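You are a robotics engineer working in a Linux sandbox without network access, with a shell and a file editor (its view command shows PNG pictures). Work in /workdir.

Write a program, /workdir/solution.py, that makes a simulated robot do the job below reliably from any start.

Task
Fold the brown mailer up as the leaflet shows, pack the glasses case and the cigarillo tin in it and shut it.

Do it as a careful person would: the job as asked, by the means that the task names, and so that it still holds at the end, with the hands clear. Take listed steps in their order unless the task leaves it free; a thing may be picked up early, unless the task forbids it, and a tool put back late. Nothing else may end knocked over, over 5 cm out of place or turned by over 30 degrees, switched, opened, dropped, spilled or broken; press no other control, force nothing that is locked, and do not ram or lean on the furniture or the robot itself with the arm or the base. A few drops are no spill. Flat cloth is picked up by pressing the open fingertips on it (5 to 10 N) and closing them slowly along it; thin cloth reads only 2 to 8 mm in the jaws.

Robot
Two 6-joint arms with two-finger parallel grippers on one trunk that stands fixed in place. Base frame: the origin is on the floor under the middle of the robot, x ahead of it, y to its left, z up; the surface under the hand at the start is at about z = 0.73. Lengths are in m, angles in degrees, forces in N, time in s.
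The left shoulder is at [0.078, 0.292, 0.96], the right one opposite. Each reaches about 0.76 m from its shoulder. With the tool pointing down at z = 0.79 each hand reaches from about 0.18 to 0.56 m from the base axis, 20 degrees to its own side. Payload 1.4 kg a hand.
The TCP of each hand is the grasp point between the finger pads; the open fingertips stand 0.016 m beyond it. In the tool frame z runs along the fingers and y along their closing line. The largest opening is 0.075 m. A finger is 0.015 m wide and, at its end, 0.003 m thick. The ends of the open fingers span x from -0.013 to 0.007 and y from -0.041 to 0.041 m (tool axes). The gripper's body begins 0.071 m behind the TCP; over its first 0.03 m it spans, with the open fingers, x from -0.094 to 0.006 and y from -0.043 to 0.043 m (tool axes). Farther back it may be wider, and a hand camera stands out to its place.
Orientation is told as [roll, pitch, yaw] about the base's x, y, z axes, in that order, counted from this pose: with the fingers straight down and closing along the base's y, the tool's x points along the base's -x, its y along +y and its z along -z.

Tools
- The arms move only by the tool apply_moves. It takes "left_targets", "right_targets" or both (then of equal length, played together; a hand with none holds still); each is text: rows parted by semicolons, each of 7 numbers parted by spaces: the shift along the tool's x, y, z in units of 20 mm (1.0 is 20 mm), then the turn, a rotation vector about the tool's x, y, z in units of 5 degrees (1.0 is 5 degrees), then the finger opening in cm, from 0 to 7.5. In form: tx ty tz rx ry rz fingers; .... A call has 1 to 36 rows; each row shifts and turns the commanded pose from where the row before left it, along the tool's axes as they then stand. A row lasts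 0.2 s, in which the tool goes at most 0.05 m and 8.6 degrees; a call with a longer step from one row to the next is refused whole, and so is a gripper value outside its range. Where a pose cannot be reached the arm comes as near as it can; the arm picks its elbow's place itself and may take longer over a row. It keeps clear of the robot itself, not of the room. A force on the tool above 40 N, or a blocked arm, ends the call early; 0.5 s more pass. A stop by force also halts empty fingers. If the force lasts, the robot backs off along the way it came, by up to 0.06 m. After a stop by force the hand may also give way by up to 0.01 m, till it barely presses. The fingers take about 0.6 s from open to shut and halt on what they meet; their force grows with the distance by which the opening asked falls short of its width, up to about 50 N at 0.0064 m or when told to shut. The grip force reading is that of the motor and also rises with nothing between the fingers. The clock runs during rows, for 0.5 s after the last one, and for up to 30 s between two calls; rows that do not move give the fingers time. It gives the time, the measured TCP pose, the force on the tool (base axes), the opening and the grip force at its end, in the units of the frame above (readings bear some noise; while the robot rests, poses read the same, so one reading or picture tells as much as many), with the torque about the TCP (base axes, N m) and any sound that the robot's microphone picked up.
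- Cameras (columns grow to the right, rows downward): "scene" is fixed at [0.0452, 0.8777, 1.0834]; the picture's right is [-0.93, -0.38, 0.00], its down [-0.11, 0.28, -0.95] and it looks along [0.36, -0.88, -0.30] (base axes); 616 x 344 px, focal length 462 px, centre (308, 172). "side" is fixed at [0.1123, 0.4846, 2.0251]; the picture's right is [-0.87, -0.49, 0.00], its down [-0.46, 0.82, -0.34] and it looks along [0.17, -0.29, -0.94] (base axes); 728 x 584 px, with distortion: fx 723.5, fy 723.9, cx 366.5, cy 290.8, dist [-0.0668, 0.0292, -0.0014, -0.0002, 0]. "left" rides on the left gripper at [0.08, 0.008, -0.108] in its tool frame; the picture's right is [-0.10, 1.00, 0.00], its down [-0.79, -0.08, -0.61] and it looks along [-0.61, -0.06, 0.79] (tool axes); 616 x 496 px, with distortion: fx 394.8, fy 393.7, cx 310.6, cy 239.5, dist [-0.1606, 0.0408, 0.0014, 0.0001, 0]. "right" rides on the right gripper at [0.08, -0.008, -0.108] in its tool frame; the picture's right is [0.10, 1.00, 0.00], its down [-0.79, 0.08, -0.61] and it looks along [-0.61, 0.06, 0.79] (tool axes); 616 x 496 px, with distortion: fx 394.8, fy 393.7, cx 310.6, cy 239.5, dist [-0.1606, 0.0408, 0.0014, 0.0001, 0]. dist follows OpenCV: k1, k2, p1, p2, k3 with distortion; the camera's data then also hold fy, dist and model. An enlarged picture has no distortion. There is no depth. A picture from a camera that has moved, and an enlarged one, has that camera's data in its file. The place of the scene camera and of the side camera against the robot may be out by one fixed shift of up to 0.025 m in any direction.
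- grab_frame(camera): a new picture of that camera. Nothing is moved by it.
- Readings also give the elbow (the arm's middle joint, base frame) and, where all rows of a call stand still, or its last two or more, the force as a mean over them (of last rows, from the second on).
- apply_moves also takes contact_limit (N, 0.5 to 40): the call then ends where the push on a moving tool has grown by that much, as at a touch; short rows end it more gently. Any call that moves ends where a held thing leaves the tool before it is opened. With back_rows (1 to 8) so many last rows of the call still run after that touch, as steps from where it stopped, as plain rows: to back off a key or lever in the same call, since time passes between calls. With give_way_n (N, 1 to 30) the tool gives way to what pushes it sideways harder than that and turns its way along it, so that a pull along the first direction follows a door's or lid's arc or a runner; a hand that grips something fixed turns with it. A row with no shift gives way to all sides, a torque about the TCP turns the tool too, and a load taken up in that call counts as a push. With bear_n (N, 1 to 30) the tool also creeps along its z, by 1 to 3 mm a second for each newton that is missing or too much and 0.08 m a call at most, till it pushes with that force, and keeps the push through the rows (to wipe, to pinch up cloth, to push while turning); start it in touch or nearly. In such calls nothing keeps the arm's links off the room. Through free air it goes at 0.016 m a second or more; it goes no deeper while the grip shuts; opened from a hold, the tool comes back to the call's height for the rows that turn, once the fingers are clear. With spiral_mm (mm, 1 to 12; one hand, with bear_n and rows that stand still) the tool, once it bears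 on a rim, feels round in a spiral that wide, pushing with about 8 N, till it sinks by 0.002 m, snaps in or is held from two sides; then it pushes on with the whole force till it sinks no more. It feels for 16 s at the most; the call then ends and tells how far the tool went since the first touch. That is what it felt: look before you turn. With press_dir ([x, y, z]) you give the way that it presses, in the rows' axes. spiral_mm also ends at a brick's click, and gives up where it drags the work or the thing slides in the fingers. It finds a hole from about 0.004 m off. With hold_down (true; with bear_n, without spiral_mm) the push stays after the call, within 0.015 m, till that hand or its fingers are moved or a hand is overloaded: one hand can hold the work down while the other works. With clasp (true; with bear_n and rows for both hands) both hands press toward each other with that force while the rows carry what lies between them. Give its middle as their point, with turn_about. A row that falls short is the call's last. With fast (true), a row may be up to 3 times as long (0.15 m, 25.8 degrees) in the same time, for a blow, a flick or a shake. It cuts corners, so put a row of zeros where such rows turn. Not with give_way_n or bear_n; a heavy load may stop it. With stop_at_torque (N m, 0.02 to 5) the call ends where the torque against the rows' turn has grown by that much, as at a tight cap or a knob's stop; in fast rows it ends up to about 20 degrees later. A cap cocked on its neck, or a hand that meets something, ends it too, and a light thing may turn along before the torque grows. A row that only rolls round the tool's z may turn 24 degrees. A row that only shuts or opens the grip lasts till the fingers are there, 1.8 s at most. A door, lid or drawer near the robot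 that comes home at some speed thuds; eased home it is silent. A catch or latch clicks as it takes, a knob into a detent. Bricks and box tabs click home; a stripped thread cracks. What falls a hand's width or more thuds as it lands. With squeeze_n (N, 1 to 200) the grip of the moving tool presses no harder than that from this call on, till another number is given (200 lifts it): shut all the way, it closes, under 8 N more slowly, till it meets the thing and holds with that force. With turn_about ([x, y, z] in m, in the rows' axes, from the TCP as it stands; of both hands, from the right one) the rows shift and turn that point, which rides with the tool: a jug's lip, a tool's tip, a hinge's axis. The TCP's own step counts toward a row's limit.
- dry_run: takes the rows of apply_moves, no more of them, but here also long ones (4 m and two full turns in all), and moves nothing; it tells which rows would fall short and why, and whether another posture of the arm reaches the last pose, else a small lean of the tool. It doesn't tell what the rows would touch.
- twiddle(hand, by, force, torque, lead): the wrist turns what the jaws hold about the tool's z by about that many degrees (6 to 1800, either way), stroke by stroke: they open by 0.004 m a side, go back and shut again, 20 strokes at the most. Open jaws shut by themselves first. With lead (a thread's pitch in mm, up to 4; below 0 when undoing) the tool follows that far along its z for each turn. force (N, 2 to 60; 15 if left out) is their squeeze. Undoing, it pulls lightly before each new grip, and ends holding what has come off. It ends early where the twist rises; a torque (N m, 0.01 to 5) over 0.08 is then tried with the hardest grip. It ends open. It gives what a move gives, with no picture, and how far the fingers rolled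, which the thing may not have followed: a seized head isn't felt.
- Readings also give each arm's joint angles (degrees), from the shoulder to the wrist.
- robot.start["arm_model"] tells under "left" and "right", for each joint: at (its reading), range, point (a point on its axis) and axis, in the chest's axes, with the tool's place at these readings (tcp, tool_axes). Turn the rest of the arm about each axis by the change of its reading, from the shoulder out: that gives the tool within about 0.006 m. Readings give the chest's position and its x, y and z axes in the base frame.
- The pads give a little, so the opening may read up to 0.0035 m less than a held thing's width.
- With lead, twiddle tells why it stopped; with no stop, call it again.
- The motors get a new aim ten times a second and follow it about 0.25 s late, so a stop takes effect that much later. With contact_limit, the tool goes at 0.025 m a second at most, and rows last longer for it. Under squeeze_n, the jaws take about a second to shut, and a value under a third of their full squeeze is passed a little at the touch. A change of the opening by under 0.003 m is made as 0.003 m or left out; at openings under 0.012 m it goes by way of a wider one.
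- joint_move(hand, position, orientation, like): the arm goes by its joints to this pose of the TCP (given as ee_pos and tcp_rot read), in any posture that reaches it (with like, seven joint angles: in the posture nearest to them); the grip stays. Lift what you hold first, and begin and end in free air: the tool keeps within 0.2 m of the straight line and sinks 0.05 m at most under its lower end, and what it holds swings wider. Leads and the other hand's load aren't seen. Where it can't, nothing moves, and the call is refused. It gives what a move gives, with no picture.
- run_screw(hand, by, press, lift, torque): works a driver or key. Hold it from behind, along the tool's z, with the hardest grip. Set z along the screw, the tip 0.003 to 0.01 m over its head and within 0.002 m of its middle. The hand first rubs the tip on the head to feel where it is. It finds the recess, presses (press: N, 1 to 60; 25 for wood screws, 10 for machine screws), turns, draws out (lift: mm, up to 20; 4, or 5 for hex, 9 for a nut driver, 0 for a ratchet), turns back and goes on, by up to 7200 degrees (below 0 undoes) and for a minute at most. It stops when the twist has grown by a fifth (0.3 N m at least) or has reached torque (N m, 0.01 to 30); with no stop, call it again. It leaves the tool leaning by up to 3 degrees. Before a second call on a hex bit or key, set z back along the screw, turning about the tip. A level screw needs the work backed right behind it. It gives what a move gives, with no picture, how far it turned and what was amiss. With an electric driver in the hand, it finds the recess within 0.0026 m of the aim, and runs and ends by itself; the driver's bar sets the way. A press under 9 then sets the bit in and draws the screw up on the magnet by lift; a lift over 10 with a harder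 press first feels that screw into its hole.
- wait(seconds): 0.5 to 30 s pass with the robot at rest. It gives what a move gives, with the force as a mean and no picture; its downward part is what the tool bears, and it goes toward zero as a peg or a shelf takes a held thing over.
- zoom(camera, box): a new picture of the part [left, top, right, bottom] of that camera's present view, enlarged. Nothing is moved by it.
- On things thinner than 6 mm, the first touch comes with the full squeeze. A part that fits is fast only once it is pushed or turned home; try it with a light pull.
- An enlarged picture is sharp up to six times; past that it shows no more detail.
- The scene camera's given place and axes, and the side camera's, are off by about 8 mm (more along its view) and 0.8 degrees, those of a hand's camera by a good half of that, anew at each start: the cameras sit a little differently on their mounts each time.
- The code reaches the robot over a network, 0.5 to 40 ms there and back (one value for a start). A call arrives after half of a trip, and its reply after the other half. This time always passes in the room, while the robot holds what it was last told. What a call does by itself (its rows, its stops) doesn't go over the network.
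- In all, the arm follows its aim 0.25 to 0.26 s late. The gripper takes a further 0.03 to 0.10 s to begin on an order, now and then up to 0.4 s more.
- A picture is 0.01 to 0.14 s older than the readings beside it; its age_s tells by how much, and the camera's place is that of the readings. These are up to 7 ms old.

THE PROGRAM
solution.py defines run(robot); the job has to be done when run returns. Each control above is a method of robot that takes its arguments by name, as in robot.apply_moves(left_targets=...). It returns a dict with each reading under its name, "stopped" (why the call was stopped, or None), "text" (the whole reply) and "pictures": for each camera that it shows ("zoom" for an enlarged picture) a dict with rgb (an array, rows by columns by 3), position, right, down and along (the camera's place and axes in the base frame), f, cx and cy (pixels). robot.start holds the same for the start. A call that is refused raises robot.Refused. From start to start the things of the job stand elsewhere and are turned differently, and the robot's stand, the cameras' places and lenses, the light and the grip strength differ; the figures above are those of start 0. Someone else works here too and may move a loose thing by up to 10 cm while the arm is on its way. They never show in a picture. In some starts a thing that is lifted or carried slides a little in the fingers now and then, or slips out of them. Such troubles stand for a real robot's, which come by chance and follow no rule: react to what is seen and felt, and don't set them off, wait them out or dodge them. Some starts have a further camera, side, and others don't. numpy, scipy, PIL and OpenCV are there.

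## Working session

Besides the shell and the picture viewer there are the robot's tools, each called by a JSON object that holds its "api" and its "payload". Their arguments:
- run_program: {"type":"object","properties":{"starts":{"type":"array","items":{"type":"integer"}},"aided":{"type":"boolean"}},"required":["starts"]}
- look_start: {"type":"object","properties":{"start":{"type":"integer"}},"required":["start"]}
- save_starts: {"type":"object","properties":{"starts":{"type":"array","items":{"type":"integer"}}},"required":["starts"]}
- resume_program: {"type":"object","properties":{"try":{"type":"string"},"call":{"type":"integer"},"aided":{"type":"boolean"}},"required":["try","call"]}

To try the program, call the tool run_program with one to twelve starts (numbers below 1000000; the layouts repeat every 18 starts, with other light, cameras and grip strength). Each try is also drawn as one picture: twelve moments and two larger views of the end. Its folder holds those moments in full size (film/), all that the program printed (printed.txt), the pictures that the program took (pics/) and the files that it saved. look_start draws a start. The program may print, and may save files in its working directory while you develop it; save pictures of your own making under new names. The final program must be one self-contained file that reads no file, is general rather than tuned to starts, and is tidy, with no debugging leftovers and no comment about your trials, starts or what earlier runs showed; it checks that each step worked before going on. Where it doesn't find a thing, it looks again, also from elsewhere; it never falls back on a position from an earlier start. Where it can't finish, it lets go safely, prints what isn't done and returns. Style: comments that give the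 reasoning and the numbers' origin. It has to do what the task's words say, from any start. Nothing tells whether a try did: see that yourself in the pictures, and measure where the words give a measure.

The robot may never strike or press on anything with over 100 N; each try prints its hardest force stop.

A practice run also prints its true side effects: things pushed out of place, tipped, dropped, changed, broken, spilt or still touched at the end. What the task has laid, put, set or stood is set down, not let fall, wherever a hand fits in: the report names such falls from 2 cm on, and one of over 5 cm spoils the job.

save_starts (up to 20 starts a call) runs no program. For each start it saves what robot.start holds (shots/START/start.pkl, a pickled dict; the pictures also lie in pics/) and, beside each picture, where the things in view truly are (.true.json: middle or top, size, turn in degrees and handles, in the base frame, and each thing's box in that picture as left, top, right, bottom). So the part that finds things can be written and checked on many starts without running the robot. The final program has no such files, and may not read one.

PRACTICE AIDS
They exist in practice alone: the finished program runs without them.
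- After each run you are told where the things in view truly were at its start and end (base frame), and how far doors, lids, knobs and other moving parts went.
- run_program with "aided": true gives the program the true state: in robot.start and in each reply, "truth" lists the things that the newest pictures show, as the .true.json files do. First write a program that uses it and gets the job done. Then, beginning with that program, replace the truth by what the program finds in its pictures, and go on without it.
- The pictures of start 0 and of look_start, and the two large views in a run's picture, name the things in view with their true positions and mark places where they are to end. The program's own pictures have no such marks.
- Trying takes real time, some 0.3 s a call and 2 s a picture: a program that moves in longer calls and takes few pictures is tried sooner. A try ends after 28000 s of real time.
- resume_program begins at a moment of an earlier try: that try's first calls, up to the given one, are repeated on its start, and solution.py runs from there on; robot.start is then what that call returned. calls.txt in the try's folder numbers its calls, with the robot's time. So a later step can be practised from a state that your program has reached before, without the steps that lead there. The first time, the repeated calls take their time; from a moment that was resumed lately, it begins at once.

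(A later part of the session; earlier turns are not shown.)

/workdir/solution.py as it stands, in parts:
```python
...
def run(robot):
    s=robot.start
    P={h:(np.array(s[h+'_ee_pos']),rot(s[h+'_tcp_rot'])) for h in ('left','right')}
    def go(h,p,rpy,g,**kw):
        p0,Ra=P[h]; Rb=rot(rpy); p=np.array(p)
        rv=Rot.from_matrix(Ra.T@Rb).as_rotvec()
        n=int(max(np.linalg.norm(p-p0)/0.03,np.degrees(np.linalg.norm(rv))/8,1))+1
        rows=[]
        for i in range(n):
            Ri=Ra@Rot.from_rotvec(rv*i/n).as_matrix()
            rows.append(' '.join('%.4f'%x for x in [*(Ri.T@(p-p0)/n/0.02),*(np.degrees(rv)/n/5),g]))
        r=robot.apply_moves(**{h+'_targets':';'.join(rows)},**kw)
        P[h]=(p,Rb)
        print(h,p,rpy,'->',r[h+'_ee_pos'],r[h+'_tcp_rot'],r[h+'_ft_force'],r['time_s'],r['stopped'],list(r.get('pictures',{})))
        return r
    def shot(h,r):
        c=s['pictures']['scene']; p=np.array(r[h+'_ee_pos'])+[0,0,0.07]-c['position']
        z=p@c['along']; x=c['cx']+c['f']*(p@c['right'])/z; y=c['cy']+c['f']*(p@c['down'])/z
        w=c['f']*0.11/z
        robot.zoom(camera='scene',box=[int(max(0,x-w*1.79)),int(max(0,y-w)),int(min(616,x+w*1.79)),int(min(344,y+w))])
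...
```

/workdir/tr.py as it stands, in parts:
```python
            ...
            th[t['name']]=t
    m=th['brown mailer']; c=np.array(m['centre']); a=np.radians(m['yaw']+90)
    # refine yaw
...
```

View /workdir/pics/a.png

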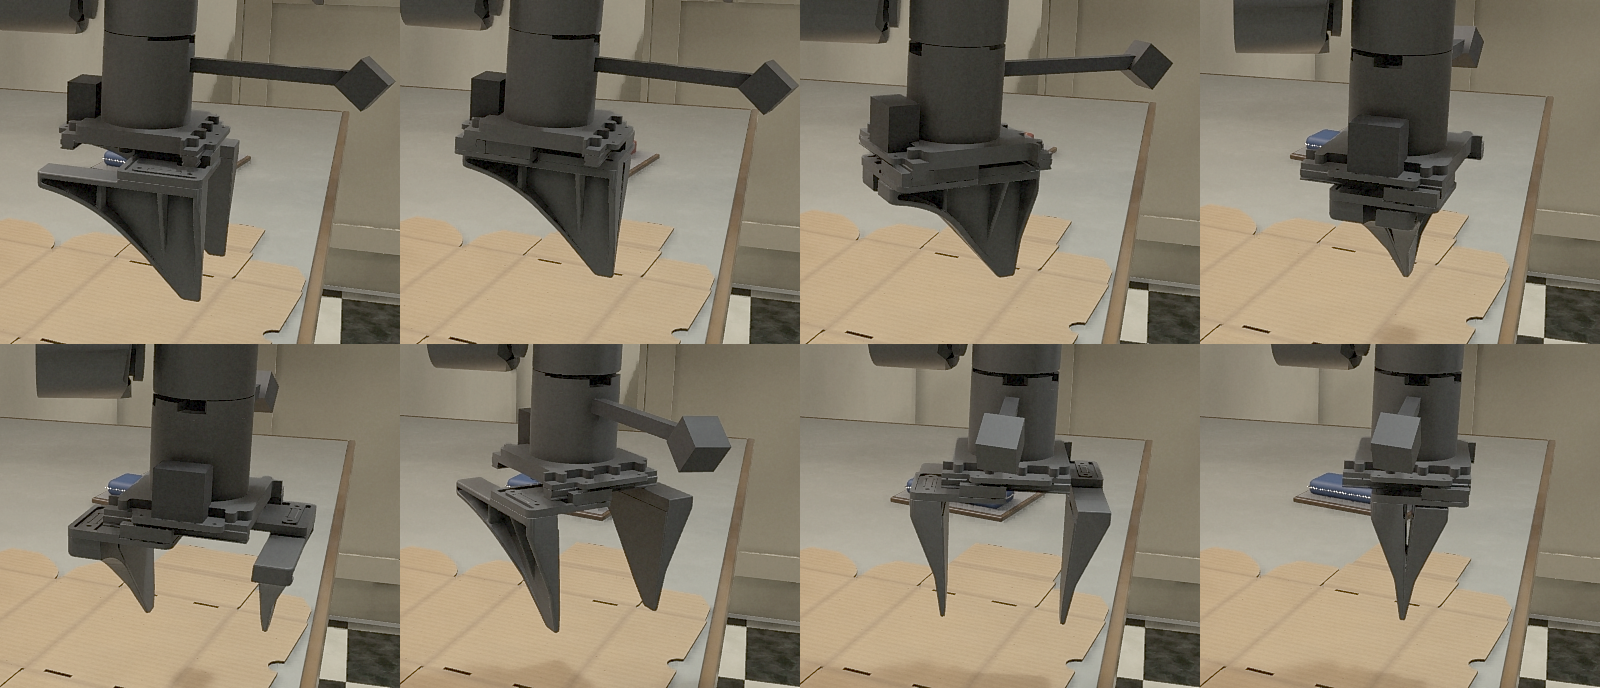

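```bash
mkdir -p /workdir/dev; cd /workdir/dev; cat > base.py <<'E'
import numpy as np
import cv2
from scipy.spatial.transform import Rotation as Rot

R0 = np.diag([-1.0, 1.0, -1.0])
UP = np.array([0.0, 0.0, 1.0])
HANDS = ('left', 'right')

def unit(v):
    v = np.asarray(v, float)
    return v / np.linalg.norm(v)

def turn(axis, deg):
    return Rot.from_rotvec(unit(axis) * np.radians(deg)).as_matrix()

def from_rpy(rpy):
    return Rot.from_euler('xyz', rpy, degrees=True).as_matrix() @ R0

def to_rpy(R):
    return Rot.from_matrix(R @ R0).as_euler('xyz', degrees=True)

def rotvec(R):
    return cv2.Rodrigues(np.ascontiguousarray(R))[0].ravel()

def rotmat(v):
    return cv2.Rodrigues(np.asarray(v, float))[0]

class Kin:
    def __init__(self, m, chest):
        k = [0, 1, 3, 4, 5, 6]
        self.at = np.radians(np.array(m['at'])[k])
        self.lim = np.radians(np.array(m['range'])[k])
        self.pt = np.array(m['point'])[k] + chest
        self.ax = np.array([unit(m['axis'][i]) for i in k])
        self.p0 = np.array(m['tcp']) + chest
        u, _, vt = np.linalg.svd(np.array(m['tool_axes']).T)
        self.R0 = u @ vt
    def fk(self, q):
        R, t = np.eye(3), np.zeros(3)
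        pts, axs = [], []
        for i in range(6):
            pts.append(R @ self.pt[i] + t); axs.append(R @ self.ax[i])
            Ri = rotmat(self.ax[i] * (q[i] - self.at[i]))
            t = t + R @ (self.pt[i] - Ri @ self.pt[i]); R = R @ Ri
        return R @ self.p0 + t, R @ self.R0, np.array(pts), np.array(axs)
    def jac(self, q):
        p, R, pts, axs = self.fk(q)
        return p, R, np.vstack([np.cross(axs, p - pts).T, axs.T])
    def ik(self, p, R, q0, n=40):
        q = np.array(q0, float)
        W = np.array([1, 1, 1, .2, .2, .2])
        for _ in range(n):
            pc, Rc, J = self.jac(q)
            e = np.r_[p - pc, rotvec(R @ Rc.T)] * W
            if np.linalg.norm(e) < 2e-4: break
            J = J * W[:, None]
            dq = np.linalg.solve(J.T @ J + 1e-4 * np.eye(6), J.T @ e)
            dq *= min(1, 0.4 / np.abs(dq).max())
            q = np.clip(q + dq, self.lim[:, 0], self.lim[:, 1])
        return q, np.linalg.norm(e)

class Bot:
    def __init__(self, robot):
        self.robot = robot
        s = self.last = robot.start
        self.cmd = {h: [np.array(s[h + '_ee_pos']), from_rpy(s[h + '_tcp_rot']), s[h + '_opening'] * 100] for h in HANDS}
        for h in HANDS: self.cmd[h][2] = min(7.5, max(0, self.cmd[h][2]))
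    def pos(self, h): return np.array(self.last[h + '_ee_pos'])
    def ori(self, h): return from_rpy(self.last[h + '_tcp_rot'])
    def force(self, h): return np.array(self.last[h + '_ft_force'])
    def q(self, h): return np.radians(np.array(self.last[h + '_joint angles'])[[0, 1, 3, 4, 5, 6]])
    def steps(self, h, way, step, dang):
        p0, Ra, g0 = self.cmd[h]
        out = []
        for w in way:
            p, Rb, g = (list(w) + [None, None])[:3]
            p = p0 if p is None else np.array(p, float); Rb = Ra if Rb is None else Rb; g = g0 if g is None else g
            rv = rotvec(Ra.T @ Rb)
            n = int(np.ceil(max(np.linalg.norm(p - p0) / step, np.degrees(np.linalg.norm(rv)) / dang, 1)))
            out += [(p0 + (p - p0) * (i + 1) / n, Ra @ rotmat(rv * (i + 1) / n), g) for i in range(n)]
            p0, Ra, g0 = p, Rb, g
        return out
    def move(self, step=0.03, dang=8, **kw):
        ways = {h: self.steps(h, kw.pop(h), step, dang) for h in HANDS if h in kw}
        n = max(len(w) for w in ways.values())
        for a in range(0, n, 36):
            args = {}
            for h, w in ways.items():
                rows = []
                for i in range(a, min(n, a + 36)):
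                    p, R, g = w[min(i, len(w) - 1)]
                    p0, Ra, _ = self.cmd[h]
                    rows.append(' '.join('%.5f' % x for x in [*(Ra.T @ (p - p0) / 0.02), *(np.degrees(rotvec(Ra.T @ R)) / 5), g]))
                    self.cmd[h] = [p, R, g]
                args[h + '_targets'] = ';'.join(rows)
            self.last = self.robot.apply_moves(**args, **kw)
            if self.last['stopped']:
                print('STOP', self.last['stopped'])
                break
        return self.last
    def show(self, h, tag=''):
        print(tag, h[0], 'cmd', np.round(self.cmd[h][0] * 1000, 1), 'lag', np.round((self.pos(h) - self.cmd[h][0]) * 1000, 1),
              'rot', np.round(np.degrees(rotvec(self.ori(h) @ self.cmd[h][1].T)), 1), 'F', self.force(h), 'op', self.last[h + '_opening'])

def truth(r):
    return {t['name'].replace('brown mailer', '').strip() or 'box': t for t in r.get('truth', [])}

def angles(r):
    T = truth(r)
    s = ' '.join('%s=%.0f' % (''.join(w[0] for w in n.split()) if n != 'lid' else n, t['now']) for n, t in T.items() if 'now' in t and abs(t['now']) > 0.5)
    if 'box' in T: s += ' box %s %s tilt %s' % (T['box']['centre'], T['box']['yaw'] + 90, T['box']['tilt'])
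    return s + ' (%d)' % len(T)

def look(robot, c, p, half, name=None):
    cam = robot.start['pictures'][c]; d = np.array(p) - cam['position']
    H, W = cam['rgb'].shape[:2]
    z = d @ cam['along']; x = cam['cx'] + cam['f'] * (d @ cam['right']) / z; y = cam['cy'] + cam['f'] * (d @ cam['down']) / z
    w = cam['f'] * half / z
    return robot.zoom(camera=c, box=[int(max(0, x - w * W / H)), int(max(0, y - w)), int(min(W, x + w * W / H)), int(min(H, y + w))])
E
cat > e1.py <<'E'
def run(robot):
    b = Bot(robot)
    T = truth(robot.start)
    c = np.array(T['box']['centre']); c[2] = 0.73
    Rb = turn(UP, T['box']['yaw'] + 90)
    B = lambda u, v, z: c + Rb @ np.array([u, v, z]) / 1000
    Rl = Rb @ R0
    b.move(left=[(B(0, 20, 100), Rl, 7.5)])
    b.move(left=[(B(0, 20, 30),)]); b.show('left')
    for z in (20, 15, 10, 5, 0):
        b.move(left=[(B(0, 20, z),)]); b.show('left')
    # right hand: pad of the rear finger against the right back ear's edge
    Rr = Rb @ turn([1, 0, 0], 25) @ R0
    tip = np.array([0, -0.0375, 0.016])
    P = lambda u, v, z: B(u, v, z) - Rr @ tip
    b.move(right=[(P(88, -170, 100), Rr, 7.5), (P(88, -170, 20),)]); b.show('right')
    for z in (10, 5, 0, -5, -10):
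        b.move(right=[(P(88, -170, z),)]); b.show('right')
    robot.grab_frame(camera='right')
    for v in (-160, -150, -145, -140, -135):
        r = b.move(right=[(P(88, v, -6),)], step=0.005); b.show('right', angles(r))
    robot.grab_frame(camera='right')
    for z in (0, 5, 10, 15, 20):
        r = b.move(right=[(P(88, -135, z),)], step=0.005); b.show('right', angles(r))
    r = robot.grab_frame(camera='right'); print(angles(r))
    r = look(robot, 'scene', B(60, -120, 20), 0.1); print(angles(r))
E
cat > mk.sh <<'E'
#!/bin/bash
cd /workdir/dev; cat "$@" > ../solution.py; python3 -m py_compile ../solution.py
E
chmod +x mk.sh; ./mk.sh base.py e1.py
cat > sheet.py <<'E'
import sys,glob,cv2,numpy as np
# usage: sheet.py runprefix cols width pattern [slice]
d=sorted(glob.glob('/workdir/runs/%s*'%sys.argv[1]))[-1]
cols=int(sys.argv[2]); w=int(sys.argv[3])
fs=[f for f in sorted(glob.glob(d+'/'+(sys.argv[4] if len(sys.argv)>4 else 'pics/*.png'))) if '/000_' not in f]
if len(sys.argv)>5: fs=eval('fs[%s]'%sys.argv[5])
ims=[]
for f in fs:
    im=cv2.imread(f); im=cv2.resize(im,(w,int(im.shape[0]*w/im.shape[1])),interpolation=cv2.INTER_AREA)
    im=(255*(im/255.)**0.75).astype(np.uint8)
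    cv2.putText(im,f.split('/')[-1][:-4],(3,14),0,0.5,(0,0,255),1); ims.append(im)
rows=[]
for i in range(0,len(ims),cols):
    r=ims[i:i+cols]; h=max(x.shape[0] for x in r)
    r=[np.pad(x,((0,h-x.shape[0]),(0,0),(0,0))) for x in r]+[np.zeros((h,w,3),np.uint8)]*(cols-len(r))
    rows.append(np.hstack(r))
cv2.imwrite('/workdir/pics/a.png',np.vstack(rows)); print(d,len(fs))
E
```

```text
(no output)
```

{"api": "run_program", "payload": {"starts": [11], "aided": true}}

```text
start 11: the program ran to its end; ended at 22 s after 27 calls; force stops 0; side effects: parcel is still touched; picture: runs/004_start11/film.png
truly, at the start (base frame, m): brown mailer middle [0.306, 0.027, 0.731], turned -104.0 degrees; glasses case middle [0.404, -0.417, 0.748], turned -29.0 degrees; brown mailer inside top [0.31, 0.026, 0.733], turned -104.0 degrees; cigarillo tin middle [0.446, -0.34, 0.747], turned -29.0 degrees; grey parts board middle [0.424, -0.38, 0.734], turned -29.0 degrees; brown mailer front wall middle [0.216, 0.049, 0.731], turned to 0.0 degrees (shut 90.0, open 0.0); brown mailer back wall middle [0.397, 0.005, 0.731], turned to -0.0 degrees (shut 90.0, open 0.0); brown mailer right inner wall middle [0.258, -0.174, 0.731], turned to 0.0 degrees (shut 90.0, open 0.0); brown mailer left outer wall middle [0.338, 0.156, 0.731], turned to -0.0 degrees (shut 90.0, open 0.0); brown mailer left front ear middle [0.246, 0.166, 0.731], turned to -0.0 degrees (shut 90.0, open 0.0); brown mailer right outer wall middle [0.275, -0.102, 0.731], turned to -0.0 degrees (shut 90.0, open 0.0); brown mailer right front ear middle [0.189, -0.069, 0.731], turned to -0.0 degrees (shut 90.0, open 0.0); brown mailer right back ear middle [0.367, -0.113, 0.731], turned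 to 0.0 degrees (shut 90.0, open 0.0); brown mailer right wall top middle [0.266, -0.138, 0.731], turned to 0.0 degrees (shut 90.0, open 0.0); brown mailer left wall top middle [0.347, 0.192, 0.731], turned to 0.0 degrees (shut 90.0, open 0.0); brown mailer left back ear middle [0.424, 0.123, 0.731], turned to 0.0 degrees (shut 90.0, open 0.0)
truly, at the end (base frame, m): brown mailer middle [0.306, 0.027, 0.731], turned -104.0 degrees; glasses case middle [0.404, -0.417, 0.748], turned -29.0 degrees; brown mailer inside top [0.31, 0.026, 0.733], turned -104.0 degrees; cigarillo tin middle [0.446, -0.34, 0.747], turned -29.0 degrees; brown mailer right back ear middle [0.367, -0.113, 0.732], turned to 0.0 degrees (shut 90.0, open 0.0); brown mailer right outer wall middle [0.275, -0.102, 0.731], turned to 0.0 degrees (shut 90.0, open 0.0); brown mailer back wall middle [0.397, 0.005, 0.731], turned to 0.0 degrees (shut 90.0, open 0.0); brown mailer left outer wall middle [0.338, 0.156, 0.731], turned to 0.0 degrees (shut 90.0, open 0.0); brown mailer right wall top middle [0.266, -0.138, 0.731], turned to -0.0 degrees (shut 90.0, open 0.0); brown mailer right lid wing middle [0.459, -0.126, 0.731], turned to 0.0 degrees (shut 90.0, open 0.0); brown mailer front wall middle [0.216, 0.049, 0.731], turned to 0.0 degrees (shut 90.0, open 0.0); brown mailer left back ear middle [0.424, 0.123, 0.731], turned to 0.0 degrees (shut 90.0, open 0.0); brown mailer right inner wall middle [0.258, -0.174, 0.731], turned to 0.0 degrees (shut 90.0, open 0.0); brown mailer left front ear middle [0.246, 0.166, 0.731], turned to -0.0 degrees (shut 90.0, open 0.0); brown mailer left wall top middle [0.347, 0.192, 0.731], turned to 0.0 degrees (shut 90.0, open 0.0); brown mailer lid middle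 [0.486, -0.017, 0.731], turned to -0.0 degrees (shut 90.0, open 0.0)
truly, parts that move: brown mailer front wall turns from 90 (shut) to 0 (open) degrees: 0 at the start, 0 to 0 on the way, 0 at the end; brown mailer back wall turns from 90 (shut) to 0 (open) degrees: -0 at the start, -0 to -0 on the way, 0 at the end; brown mailer right inner wall turns from 90 (shut) to 0 (open) degrees: 0 at the start, 0 to 0 on the way, 0 at the end; brown mailer left outer wall turns from 90 (shut) to 0 (open) degrees: -0 at the start, -0 to -0 on the way, 0 at the end; brown mailer left front ear turns from 90 (shut) to 0 (open) degrees: -0 at the start, -0 to -0 on the way, -0 at the end; brown mailer right outer wall turns from 90 (shut) to 0 (open) degrees: -0 at the start, -0 to -0 on the way, 0 at the end; brown mailer right front ear turns from 90 (shut) to 0 (open) degrees: -0 at the start, -0 to -0 on the way, -0 at the end; brown mailer right back ear turns from 90 (shut) to 0 (open) degrees: 0 at the start, 0 to 0 on the way, 0 at the end
1 -5.5  9.4] rot [-0.5 -1.1  0.2] F [ 0.1 -0.2  1.4] op 0.0749
 l cmd [310.8  46.4 740. ] lag [ 3.7 -6.1 10.9] rot [-0.6 -1.2  0.2] F [0.6 0.5 3.4] op 0.0749
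 l cmd [310.8  46.4 735. ] lag [ 4.3 -6.3 15. ] rot [-0.8 -1.2  0.2] F [-0.2  0.1  4.6] op 0.0749
 l cmd [310.8  46.4 730. ] lag [ 4.2 -6.4 19.1] rot [-0.9 -1.1  0.2] F [-0.1  1.2  6.7] op 0.0749
 r cmd [ 356.8 -132.8  780.3] lag [-1.1 -4.1  3.8] rot [-1.   0.5  0.2] F [-0.1  0.3  0.4] op 0.0749
 r cmd [ 356.8 -132.8  770.3] lag [ 3.1 -2.6  5.4] rot [-0.7 -0.7  0.2] F [-0.1  0.2  1.9] op 0.0749
 r cmd [ 356.8 -132.8  765.3] lag [ 3.7 -2.4  5.7] rot [-0.5 -0.9  0.2] F [-0.5  0.   1.7] op 0.0749
 r cmd [ 356.8 -132.8  760.3] lag [ 3.8 -2.2  5.6] rot [-0.6 -0.8  0.2] F [ 0.9 -0.6  1.2] op 0.0749
 r cmd [ 356.8 -132.8  755.3] lag [ 4.4 -1.9  6.3] rot [-0.5 -0.9  0.2] F [ 0.  -3.3  5.1] op 0.0749
 r cmd [ 356.8 -132.8  750.3] lag [ 4.4 -1.9 11. ] rot [-0.5 -0.8  0.2] F [-0.9 -2.4  7.8] op 0.0749
 box [0.306, 0.027, 0.731] -14.0 tilt 0 (16) r cmd [ 359.3 -123.1  754.3] lag [  2.3 -10.7   7.1] rot [-0.8 -0.6 -0.5] F [-1.2 -5.5  8.9] op 0.0749
 box [0.306, 0.027, 0.731] -14.0 tilt 0 (16) r cmd [ 361.7 -113.4  754.3] lag [  0.1 -18.7   6.2] rot [-2.8 -0.3 -0.6] F [-2.7 -7.4  9. ] op 0.0749
 box [0.306, 0.027, 0.731] -14.0 tilt 0 (16) r cmd [ 362.9 -108.6  754.3] lag [ -0.8 -22.7   5. ] rot [-3.7  0.  -0.7] F [-1.9 -8.6  9.7] op 0.0749
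 box [0.306, 0.027, 0.731] -14.0 tilt 0 (16) r cmd [ 364.1 -103.7  754.3] lag [ -1.8 -26.7   4.7] rot [-4.8  0.3 -0.9] F [-1.9 -9.6 10.4] op 0.0749
 box [0.306, 0.027, 0.731] -14.0 tilt 0 (16) r cmd [365.3 -98.9 754.3] lag [ -2.7 -30.9   4.1] rot [-5.7  0.4 -1. ] F [-2.4 -9.4 12.6] op 0.0749
 box [0.306, 0.027, 0.731] -14.0 tilt 0 (16) r cmd [365.3 -98.9 760.3] lag [-2.7 -8.6  1.1] rot [-2. -0. -0.] F [-1.2 -1.7  0.6] op 0.0749
 box [0.306, 0.027, 0.731] -14.0 tilt 0 (16) r cmd [365.3 -98.9 765.3] lag [-2.7 -8.4 -3.7] rot [-1.8  0.  -0.1] F [-2.4 -1.2  0.8] op 0.0749
 box [0.306, 0.027, 0.731] -14.0 tilt 0 (16) r cmd [365.3 -98.9 770.3] lag [-3.9 -8.5 -8.2] rot [-1.8  0.3 -0.1] F [-0.6 -0.4 -0.5] op 0.0749
 box [0.306, 0.027, 0.731] -14.0 tilt 0 (16) r cmd [365.3 -98.9 775.3] lag [ -6.   -7.9 -12.4] rot [-1.6  1.   0. ] F [ 0.1 -1.6 -1. ] op 0.0749
 box [0.306, 0.027, 0.731] -14.0 tilt 0 (16) r cmd [365.3 -98.9 780.3] lag [ -4.9  -6.1 -11.1] rot [-1.1  0.8  0. ] F [-0.7 -0.7 -2.2] op 0.0749
 box [0.306, 0.027, 0.731] -14.0 tilt 0 (16)
 box [0.306, 0.027, 0.731] -14.0 tilt 0 (16)
```

```bash
cd /workdir; python3 dev/sheet.py 004 2 616
```

```text
/workdir/runs/004_start11 4
```

View /workdir/pics/a.png

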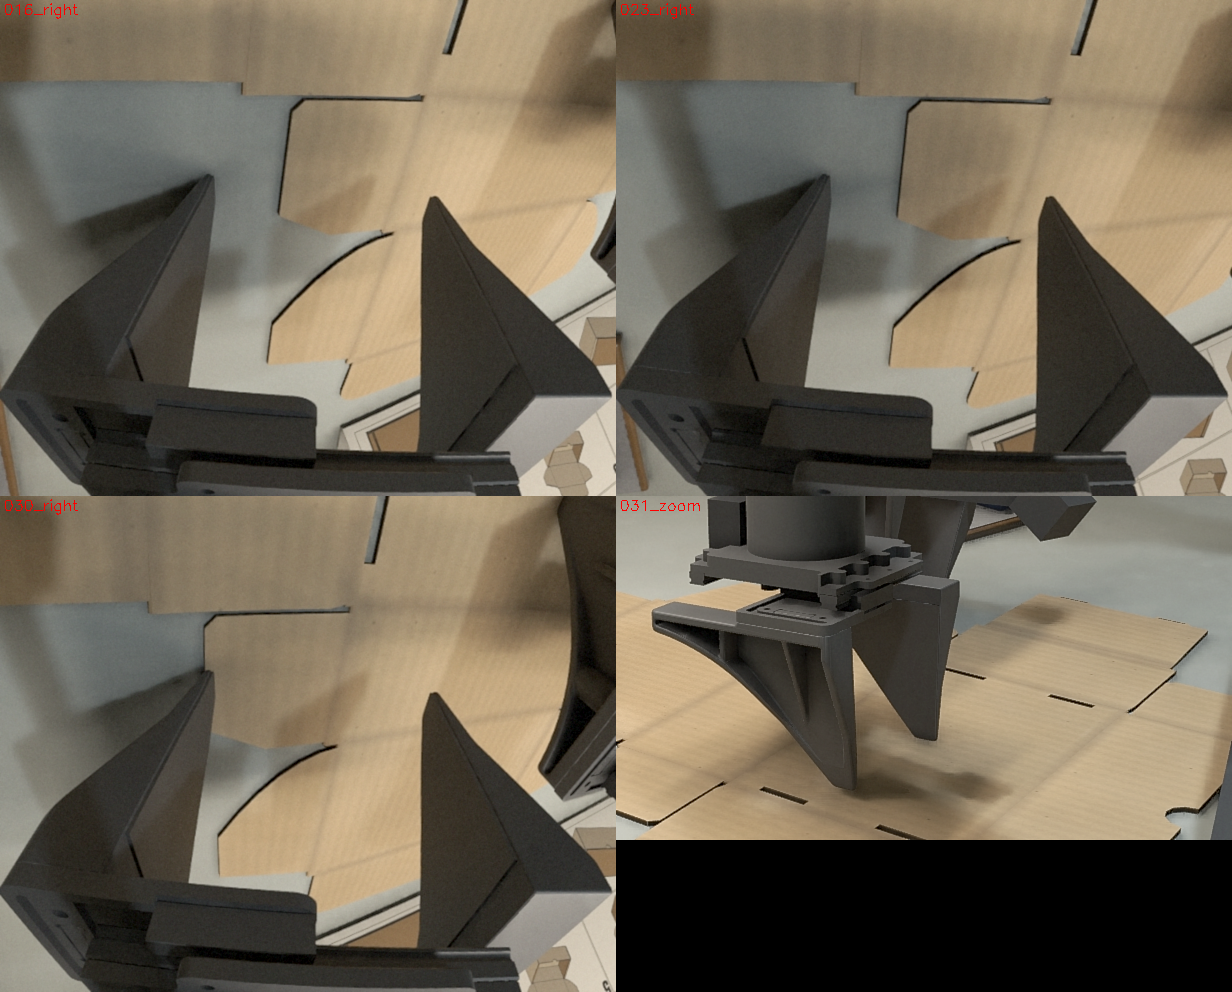

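```bash
cd /workdir/dev; cat > e2.py <<'E'
def run(robot):
    T = truth(robot.start)
    c = np.array(T['box']['centre']); c[2] = 0.73
    Rb = turn(UP, T['box']['yaw'] + 90)
    B = lambda u, v, z: c + Rb @ np.array([u, v, z]) / 1000
    for u in (-60, 80, 220):
        for v in (-160, 0, 160):
            look(robot, 'side', B(u, v, 3), 0.11)
E
./mk.sh base.py e2.py
```

```text
(no output)
```

{"api": "run_program", "payload": {"starts": [16], "aided": true}}

```text
start 16: the program ran to its end; ended at 0 s after 9 calls; force stops 0; side effects: none; picture: runs/005_start16/film.png
truly, at the start (base frame, m): brown mailer middle [0.479, 0.155, 0.731], turned -79.0 degrees; glasses case middle [0.584, -0.177, 0.748], turned 116.0 degrees; brown mailer inside top [0.483, 0.156, 0.733], turned -79.0 degrees; cigarillo tin middle [0.505, -0.216, 0.747], turned 116.0 degrees; brown mailer left inner wall middle [0.439, 0.358, 0.731], turned to 0.0 degrees (shut 90.0, open 0.0); brown mailer left wall top middle [0.446, 0.322, 0.731], turned to 0.0 degrees (shut 90.0, open 0.0); brown mailer left front ear middle [0.366, 0.256, 0.731], turned to -0.0 degrees (shut 90.0, open 0.0); brown mailer left outer wall middle [0.453, 0.285, 0.731], turned to -0.0 degrees (shut 90.0, open 0.0); brown mailer left back ear middle [0.546, 0.292, 0.731], turned to 0.0 degrees (shut 90.0, open 0.0); grey parts board middle [0.545, -0.197, 0.734], turned 116.0 degrees; brown mailer left lid wing middle [0.639, 0.301, 0.731], turned to 0.0 degrees (shut 90.0, open 0.0)
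truly, at the end (base frame, m): brown mailer middle [0.479, 0.155, 0.731], turned -79.0 degrees; glasses case middle [0.584, -0.177, 0.748], turned 116.0 degrees; brown mailer inside top [0.483, 0.156, 0.733], turned -79.0 degrees; cigarillo tin middle [0.505, -0.216, 0.747], turned 116.0 degrees; brown mailer left inner wall middle [0.439, 0.358, 0.731], turned to 0.0 degrees (shut 90.0, open 0.0); brown mailer left wall top middle [0.446, 0.322, 0.731], turned to 0.0 degrees (shut 90.0, open 0.0); brown mailer left front ear middle [0.366, 0.256, 0.731], turned to -0.0 degrees (shut 90.0, open 0.0); brown mailer left outer wall middle [0.453, 0.285, 0.731], turned to -0.0 degrees (shut 90.0, open 0.0); brown mailer left back ear middle [0.546, 0.292, 0.731], turned to 0.0 degrees (shut 90.0, open 0.0); grey parts board middle [0.545, -0.197, 0.734], turned 116.0 degrees; brown mailer left lid wing middle [0.639, 0.301, 0.731], turned to 0.0 degrees (shut 90.0, open 0.0)
truly, parts that move: brown mailer left inner wall turns from 90 (shut) to 0 (open) degrees: 0 at the start, 0 to 0 on the way, 0 at the end; brown mailer left wall top turns from 90 (shut) to 0 (open) degrees: 0 at the start, 0 to 0 on the way, 0 at the end; brown mailer left front ear turns from 90 (shut) to 0 (open) degrees: -0 at the start, -0 to -0 on the way, -0 at the end; brown mailer left outer wall turns from 90 (shut) to 0 (open) degrees: -0 at the start, -0 to -0 on the way, -0 at the end; brown mailer left back ear turns from 90 (shut) to 0 (open) degrees: 0 at the start, 0 to 0 on the way, 0 at the end; brown mailer left lid wing turns from 90 (shut) to 0 (open) degrees: 0 at the start, 0 to 0 on the way, 0 at the end
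```

```bash
cd /workdir/dev; cat > rect.py <<'E'
import cv2,json,glob,numpy as np
from base import *
d=sorted(glob.glob('/workdir/runs/005*'))[0]
c=np.array([0.479,0.155,0.733]); Rb=turn(UP,11)
S=4
def mosaic(off):
    uu,vv=np.meshgrid(np.arange(310*S,-140*S,-1)/S,np.arange(255*S,-255*S,-1)/S,indexing='ij')
    P=c+(np.stack([uu*off[3]+off[0]+off[2]*vv,vv*off[4]+off[1]-off[2]*uu+off[5]*uu,0*uu],-1)/1000)@Rb.T
    acc=np.zeros(uu.shape+(3,),np.float32); W=np.zeros(uu.shape,np.float32)
    for f in sorted(glob.glob(d+'/pics/*zoom.png')):
        im=cv2.imread(f); j=json.load(open(f[:-3]+'json'))
        D=P-j['position']; z=D@j['along']; x=j['cx']+j['f']*(D@j['right'])/z; y=j['cy']+j['f']*(D@j['down'])/z
        w=np.clip(np.minimum(np.minimum(x,im.shape[1]-x),np.minimum(y,im.shape[0]-y)),0,None).astype(np.float32)**3
        acc+=w[...,None]*cv2.remap(im,x.astype(np.float32),y.astype(np.float32),cv2.INTER_LINEAR); W+=w
    return (acc/np.maximum(W,1e-6)[...,None]).astype(np.uint8)
if __name__=='__main__':
    m=mosaic([0,0,0,1,1,0]); cv2.imwrite('/workdir/pics/mos.png',m)
    cv2.imwrite('/workdir/pics/a.png',cv2.resize(m,None,fx=0.6,fy=0.6,interpolation=cv2.INTER_AREA))
E
python3 rect.py
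```

```text
(no output)
```

View /workdir/pics/a.png

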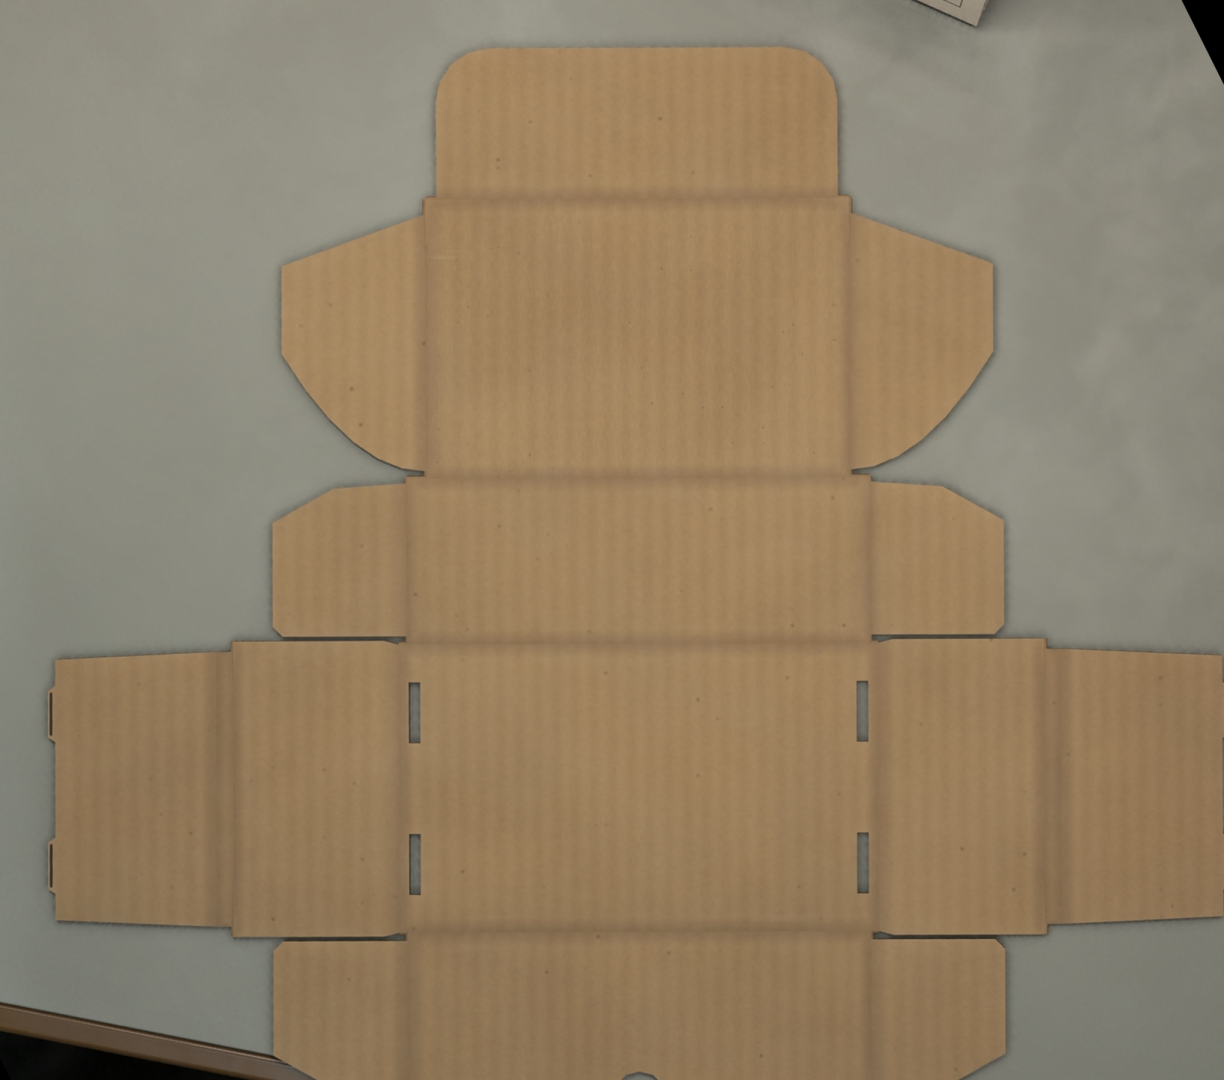

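```bash
cd /workdir/dev; cat > rect2.py <<'E'
from rect import *
u0=310-788.0/2.4; v0=255-639/2.4
m=mosaic([u0,v0,0.0037,1.0197,1.0197,0.0]); cv2.imwrite('/workdir/pics/mos.png',m)
f=m.astype(np.float32); k=(f[...,2]-f[...,0])/(f.sum(-1)+1)
mask=((k>0.115)&(f.sum(-1)>200)).astype(np.uint8)
cs,_=cv2.findContours(mask,cv2.RETR_LIST,cv2.CHAIN_APPROX_NONE)
cs=sorted(cs,key=lambda c:-len(c))
for c in cs[:1]+[c for c in cs[1:] if 150<len(c)<260]:
    p=cv2.approxPolyDP(c,1.8,True)[:,0]
    print([(round(310-y/4,1),round(255-x/4,1)) for x,y in p.tolist()])
cv2.imwrite('/workdir/pics/a.png',np.hstack([m[900:1800,0:700],m[900:1800,900:1150]]))
E
python3 rect2.py
```

```text
[(301.2, -66.8), (303.0, -58.8), (302.2, 59.8), (300.2, 70.8), (295.0, 78.2), (288.2, 82.5), (281.0, 84.0), (242.0, 83.8), (241.2, 88.0), (239.8, 89.2), (234.0, 89.5), (215.2, 140.2), (212.2, 146.8), (177.2, 146.8), (164.0, 138.2), (150.0, 127.0), (140.0, 116.2), (134.0, 107.0), (130.5, 98.2), (129.2, 88.8), (128.2, 88.5), (127.2, 90.2), (127.2, 95.0), (124.8, 96.5), (123.8, 98.2), (121.5, 126.0), (107.8, 150.0), (65.5, 149.8), (61.8, 146.8), (61.2, 145.5), (61.8, 96.0), (60.2, 95.8), (58.8, 98.8), (60.0, 104.2), (59.5, 165.5), (59.0, 167.0), (56.2, 167.0), (55.0, 169.5), (54.2, 194.0), (51.5, 238.2), (50.5, 238.8), (41.5, 238.5), (38.5, 241.5), (32.8, 241.0), (38.0, 241.0), (38.0, 240.0), (20.8, 240.0), (21.0, 241.0), (32.2, 241.0), (20.2, 241.2), (17.8, 238.8), (11.2, 238.2), (-20.2, 238.2), (-23.2, 241.0), (-28.2, 240.8), (-24.0, 240.8), (-23.5, 240.2), (-26.5, 239.2), (-26.8, 239.8), (-27.8, 239.2), (-28.0, 239.8), (-40.0, 239.2), (-41.5, 240.2), (-40.8, 240.8), (-42.0, 240.8), (-43.5, 238.8), (-45.0, 238.0), (-54.0, 238.0), (-54.5, 237.5), (-56.8, 167.5), (-57.5, 166.5), (-61.0, 166.0), (-61.0, 103.5), (-59.5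, 99.5), (-60.0, 95.5), (-60.5, 95.0), (-62.8, 95.5), (-63.0, 145.0), (-67.5, 149.0), (-110.0, 148.8), (-123.8, 123.2), (-125.0, 95.5), (-127.0, 94.5), (-127.5, 76.8), (-126.8, 75.5), (-127.5, 65.5), (-127.0, 65.5), (-127.2, 57.8), (-126.8, 57.8), (-126.5, 11.0), (-125.8, 10.0), (-120.2, 8.2), (-117.0, 4.8), (-115.8, 1.0), (-116.2, -4.2), (-118.0, -7.2), (-121.2, -10.2), (-125.8, -11.5), (-126.5, -13.5), (-125.8, -95.8), (-124.5, -96.2), (-123.5, -98.0), (-121.8, -124.8), (-109.0, -147.8), (-107.0, -150.0), (-64.5, -149.5), (-61.0, -145.5), (-61.5, -98.5), (-61.0, -95.8), (-58.5, -96.0), (-58.8, -97.8), (-58.0, -98.5), (-59.5, -103.8), (-59.2, -161.8), (-58.8, -166.8), (-58.2, -167.2), (-55.2, -167.0), (-54.5, -169.0), (-52.8, -216.8), (-52.0, -220.8), (-51.5, -236.2), (-50.8, -238.5), (-41.0, -238.8), (-38.8, -241.2), (-36.8, -241.0), (-36.5, -241.5), (-35.2, -241.0), (-37.5, -241.0), (-38.0, -240.5), (-37.5, -239.8), (-20.8, -239.8), (-20.5, -240.8), (-22.2, -241.0), (-19.8, -241.2), (-17.0, -238.5), (20.8, -238.0), (24.2, -241.0), (24.8, -240.5), (31.5, -240.5), (24.5, -240.5), (24.0, -239.8), (24.8, -239.2), (41.5, -239.2), (41.2, -240.5), (39.8, -240.5), (42.5, -240.8), (45.8, -237.8), (54.5, -237.8), (55.2, -237.2), (57.8, -166.5), (61.8, -166.2), (62.0, -164.0), (61.5, -102.8), (60.2, -98.8), (61.2, -95.2), (62.8, -94.8), (63.2, -96.5), (63.2, -143.5), (64.2, -145.5), (67.8, -148.5), (110.2, -148.0), (123.8, -123.5), (125.2, -96.5), (125.8, -95.0), (128.8, -93.0), (128.8, -87.2), (130.0, -86.2), (130.8, -86.8), (131.8, -95.2), (136.0, -105.2), (142.0, -114.0), (152.8, -125.2), (165.5, -135.2), (178.0, -143.5), (179.8, -144.0), (213.2, -143.8), (215.5, -142.5), (235.2, -86.2), (241.2, -86.0), (242.8, -84.2), (242.8, -81.2), (243.5, -80.2), (282.2, -80.0), (289.0, -78.5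), (297.0, -73.2)]
[(-18.8, 91.0), (-19.5, 89.2), (-42.5, 88.8), (-44.0, 89.5), (-44.0, 93.5), (-41.8, 94.0), (-19.2, 94.0)]
[(-17.5, -91.8), (-17.8, -93.5), (-18.8, -94.0), (-41.0, -94.2), (-42.5, -93.8), (-42.8, -89.8), (-42.2, -89.2), (-20.0, -89.0), (-17.8, -89.5)]
[(43.0, 94.0), (42.5, 89.8), (37.0, 89.2), (19.2, 89.2), (18.2, 89.8), (18.0, 93.8), (18.5, 94.2), (42.5, 94.5)]
[(44.2, -89.0), (44.2, -93.0), (43.0, -93.5), (21.5, -93.8), (19.5, -93.0), (19.8, -89.0)]
```

View /workdir/pics/a.png

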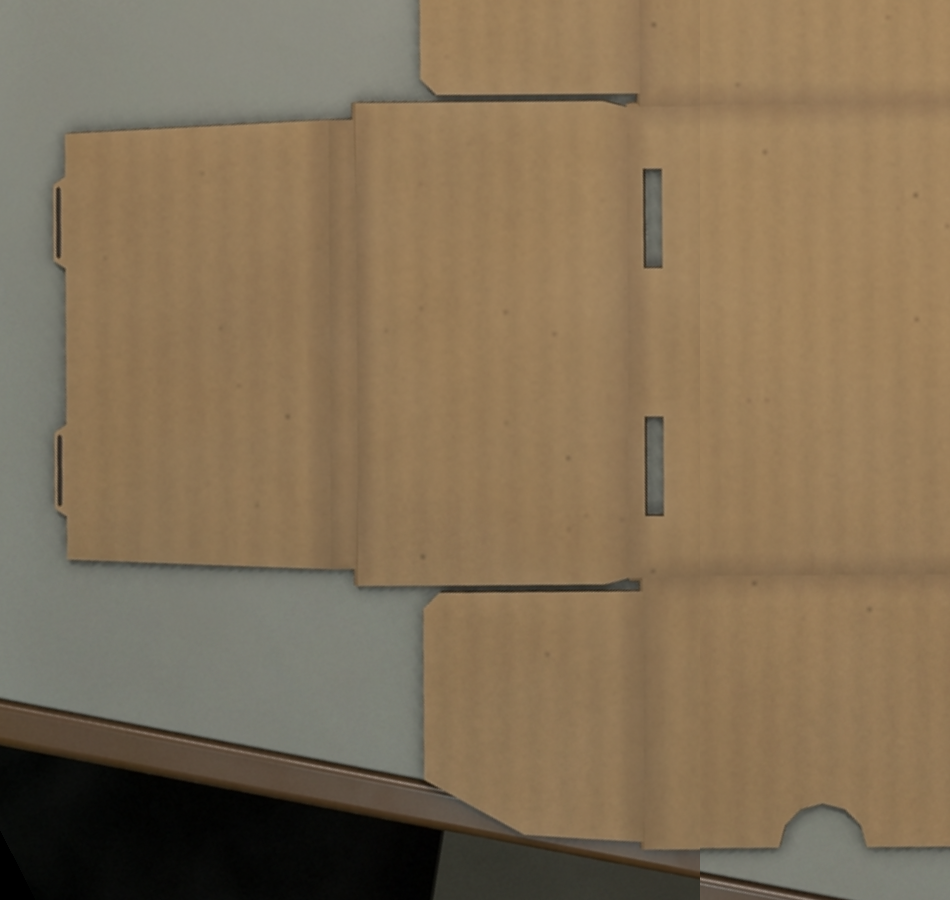

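```bash
cd /workdir/dev
cat > e3.py <<'E'
import pickle
def run(robot):
    b = Bot(robot)
    T = truth(robot.start)
    c = np.array(T['box']['centre']); c[2] = 0.73
    Rb = turn(UP, T['box']['yaw'] + 90)
    B = lambda u, v, z: c + Rb @ np.array([u, v, z]) / 1000
    rng = np.random.default_rng(int(c[0]*1e4))
    log = []
    def rec(h, kind):
        r = robot.grab_frame(camera=h)
        log.append(dict(h=h, kind=kind, cmd=list(b.cmd[h]), r={k: v for k, v in b.last.items() if k not in ('pictures', 'text', 'truth')}, pic=r['pictures'][h]))
    b.move(left=[([0.25, 0.52, 1.0], turn(UP, 40) @ R0, 0)], right=[([0.25, -0.5, 1.0], turn(UP, -40) @ R0, 0)])
    for h in HANDS:
        K = Kin(robot.start['arm_model'][h], np.array(robot.start['chest position']))
        sg = 1 if h == 'left' else -1
        home = list(b.cmd[h])
        b.move(**{h: [(B(0, sg * 100, 150), R0, 0)]})
        n = 0
        while n < 16:
            p = B(rng.uniform(-20, 120), sg * rng.uniform(-80, 150), rng.uniform(70, 140))
            a = rng.uniform(0, 6.28)
            R = turn([np.cos(a), np.sin(a), 0], rng.uniform(0, 35)) @ turn(UP, rng.uniform(-100, 100) - sg * 20) @ R0
            q = b.q(h); ok = True
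            for pp, RR, _ in b.steps(h, [(p, R)], 0.03, 8):
                q, e = K.ik(pp, RR, q)
                if e > 1e-3 or np.min(np.minimum(q - K.lim[:, 0], K.lim[:, 1] - q)) < 0.1 or (pp + RR @ [0.08, 0, -0.108])[0] < 0.2: ok = False; break
            if not ok: continue
            n += 1
            if n % 4 == 0:
                b.last = robot.joint_move(hand=h, position=[float(x) for x in p], orientation=[float(x) for x in to_rpy(R)])
                b.cmd[h] = [p, R, 0]; kind = 'joint'
            else:
                b.move(**{h: [(p, R, 0)]}); kind = 'lin'
            rec(h, kind)
            if n % 2 == 0:
                d = unit(rng.normal(size=3)) * 0.015
                b.move(**{h: [(p + d, R, 0)]}); rec(h, 'small')
        b.move(**{h: [(B(0, sg * 100, 180), R0, 0), home]})
    pickle.dump(dict(log=log, start={k: v for k, v in robot.start.items() if k != 'pictures'}), open('log.pkl', 'wb'))
E
./mk.sh base.py e3.py
```

```text
(no output)
```

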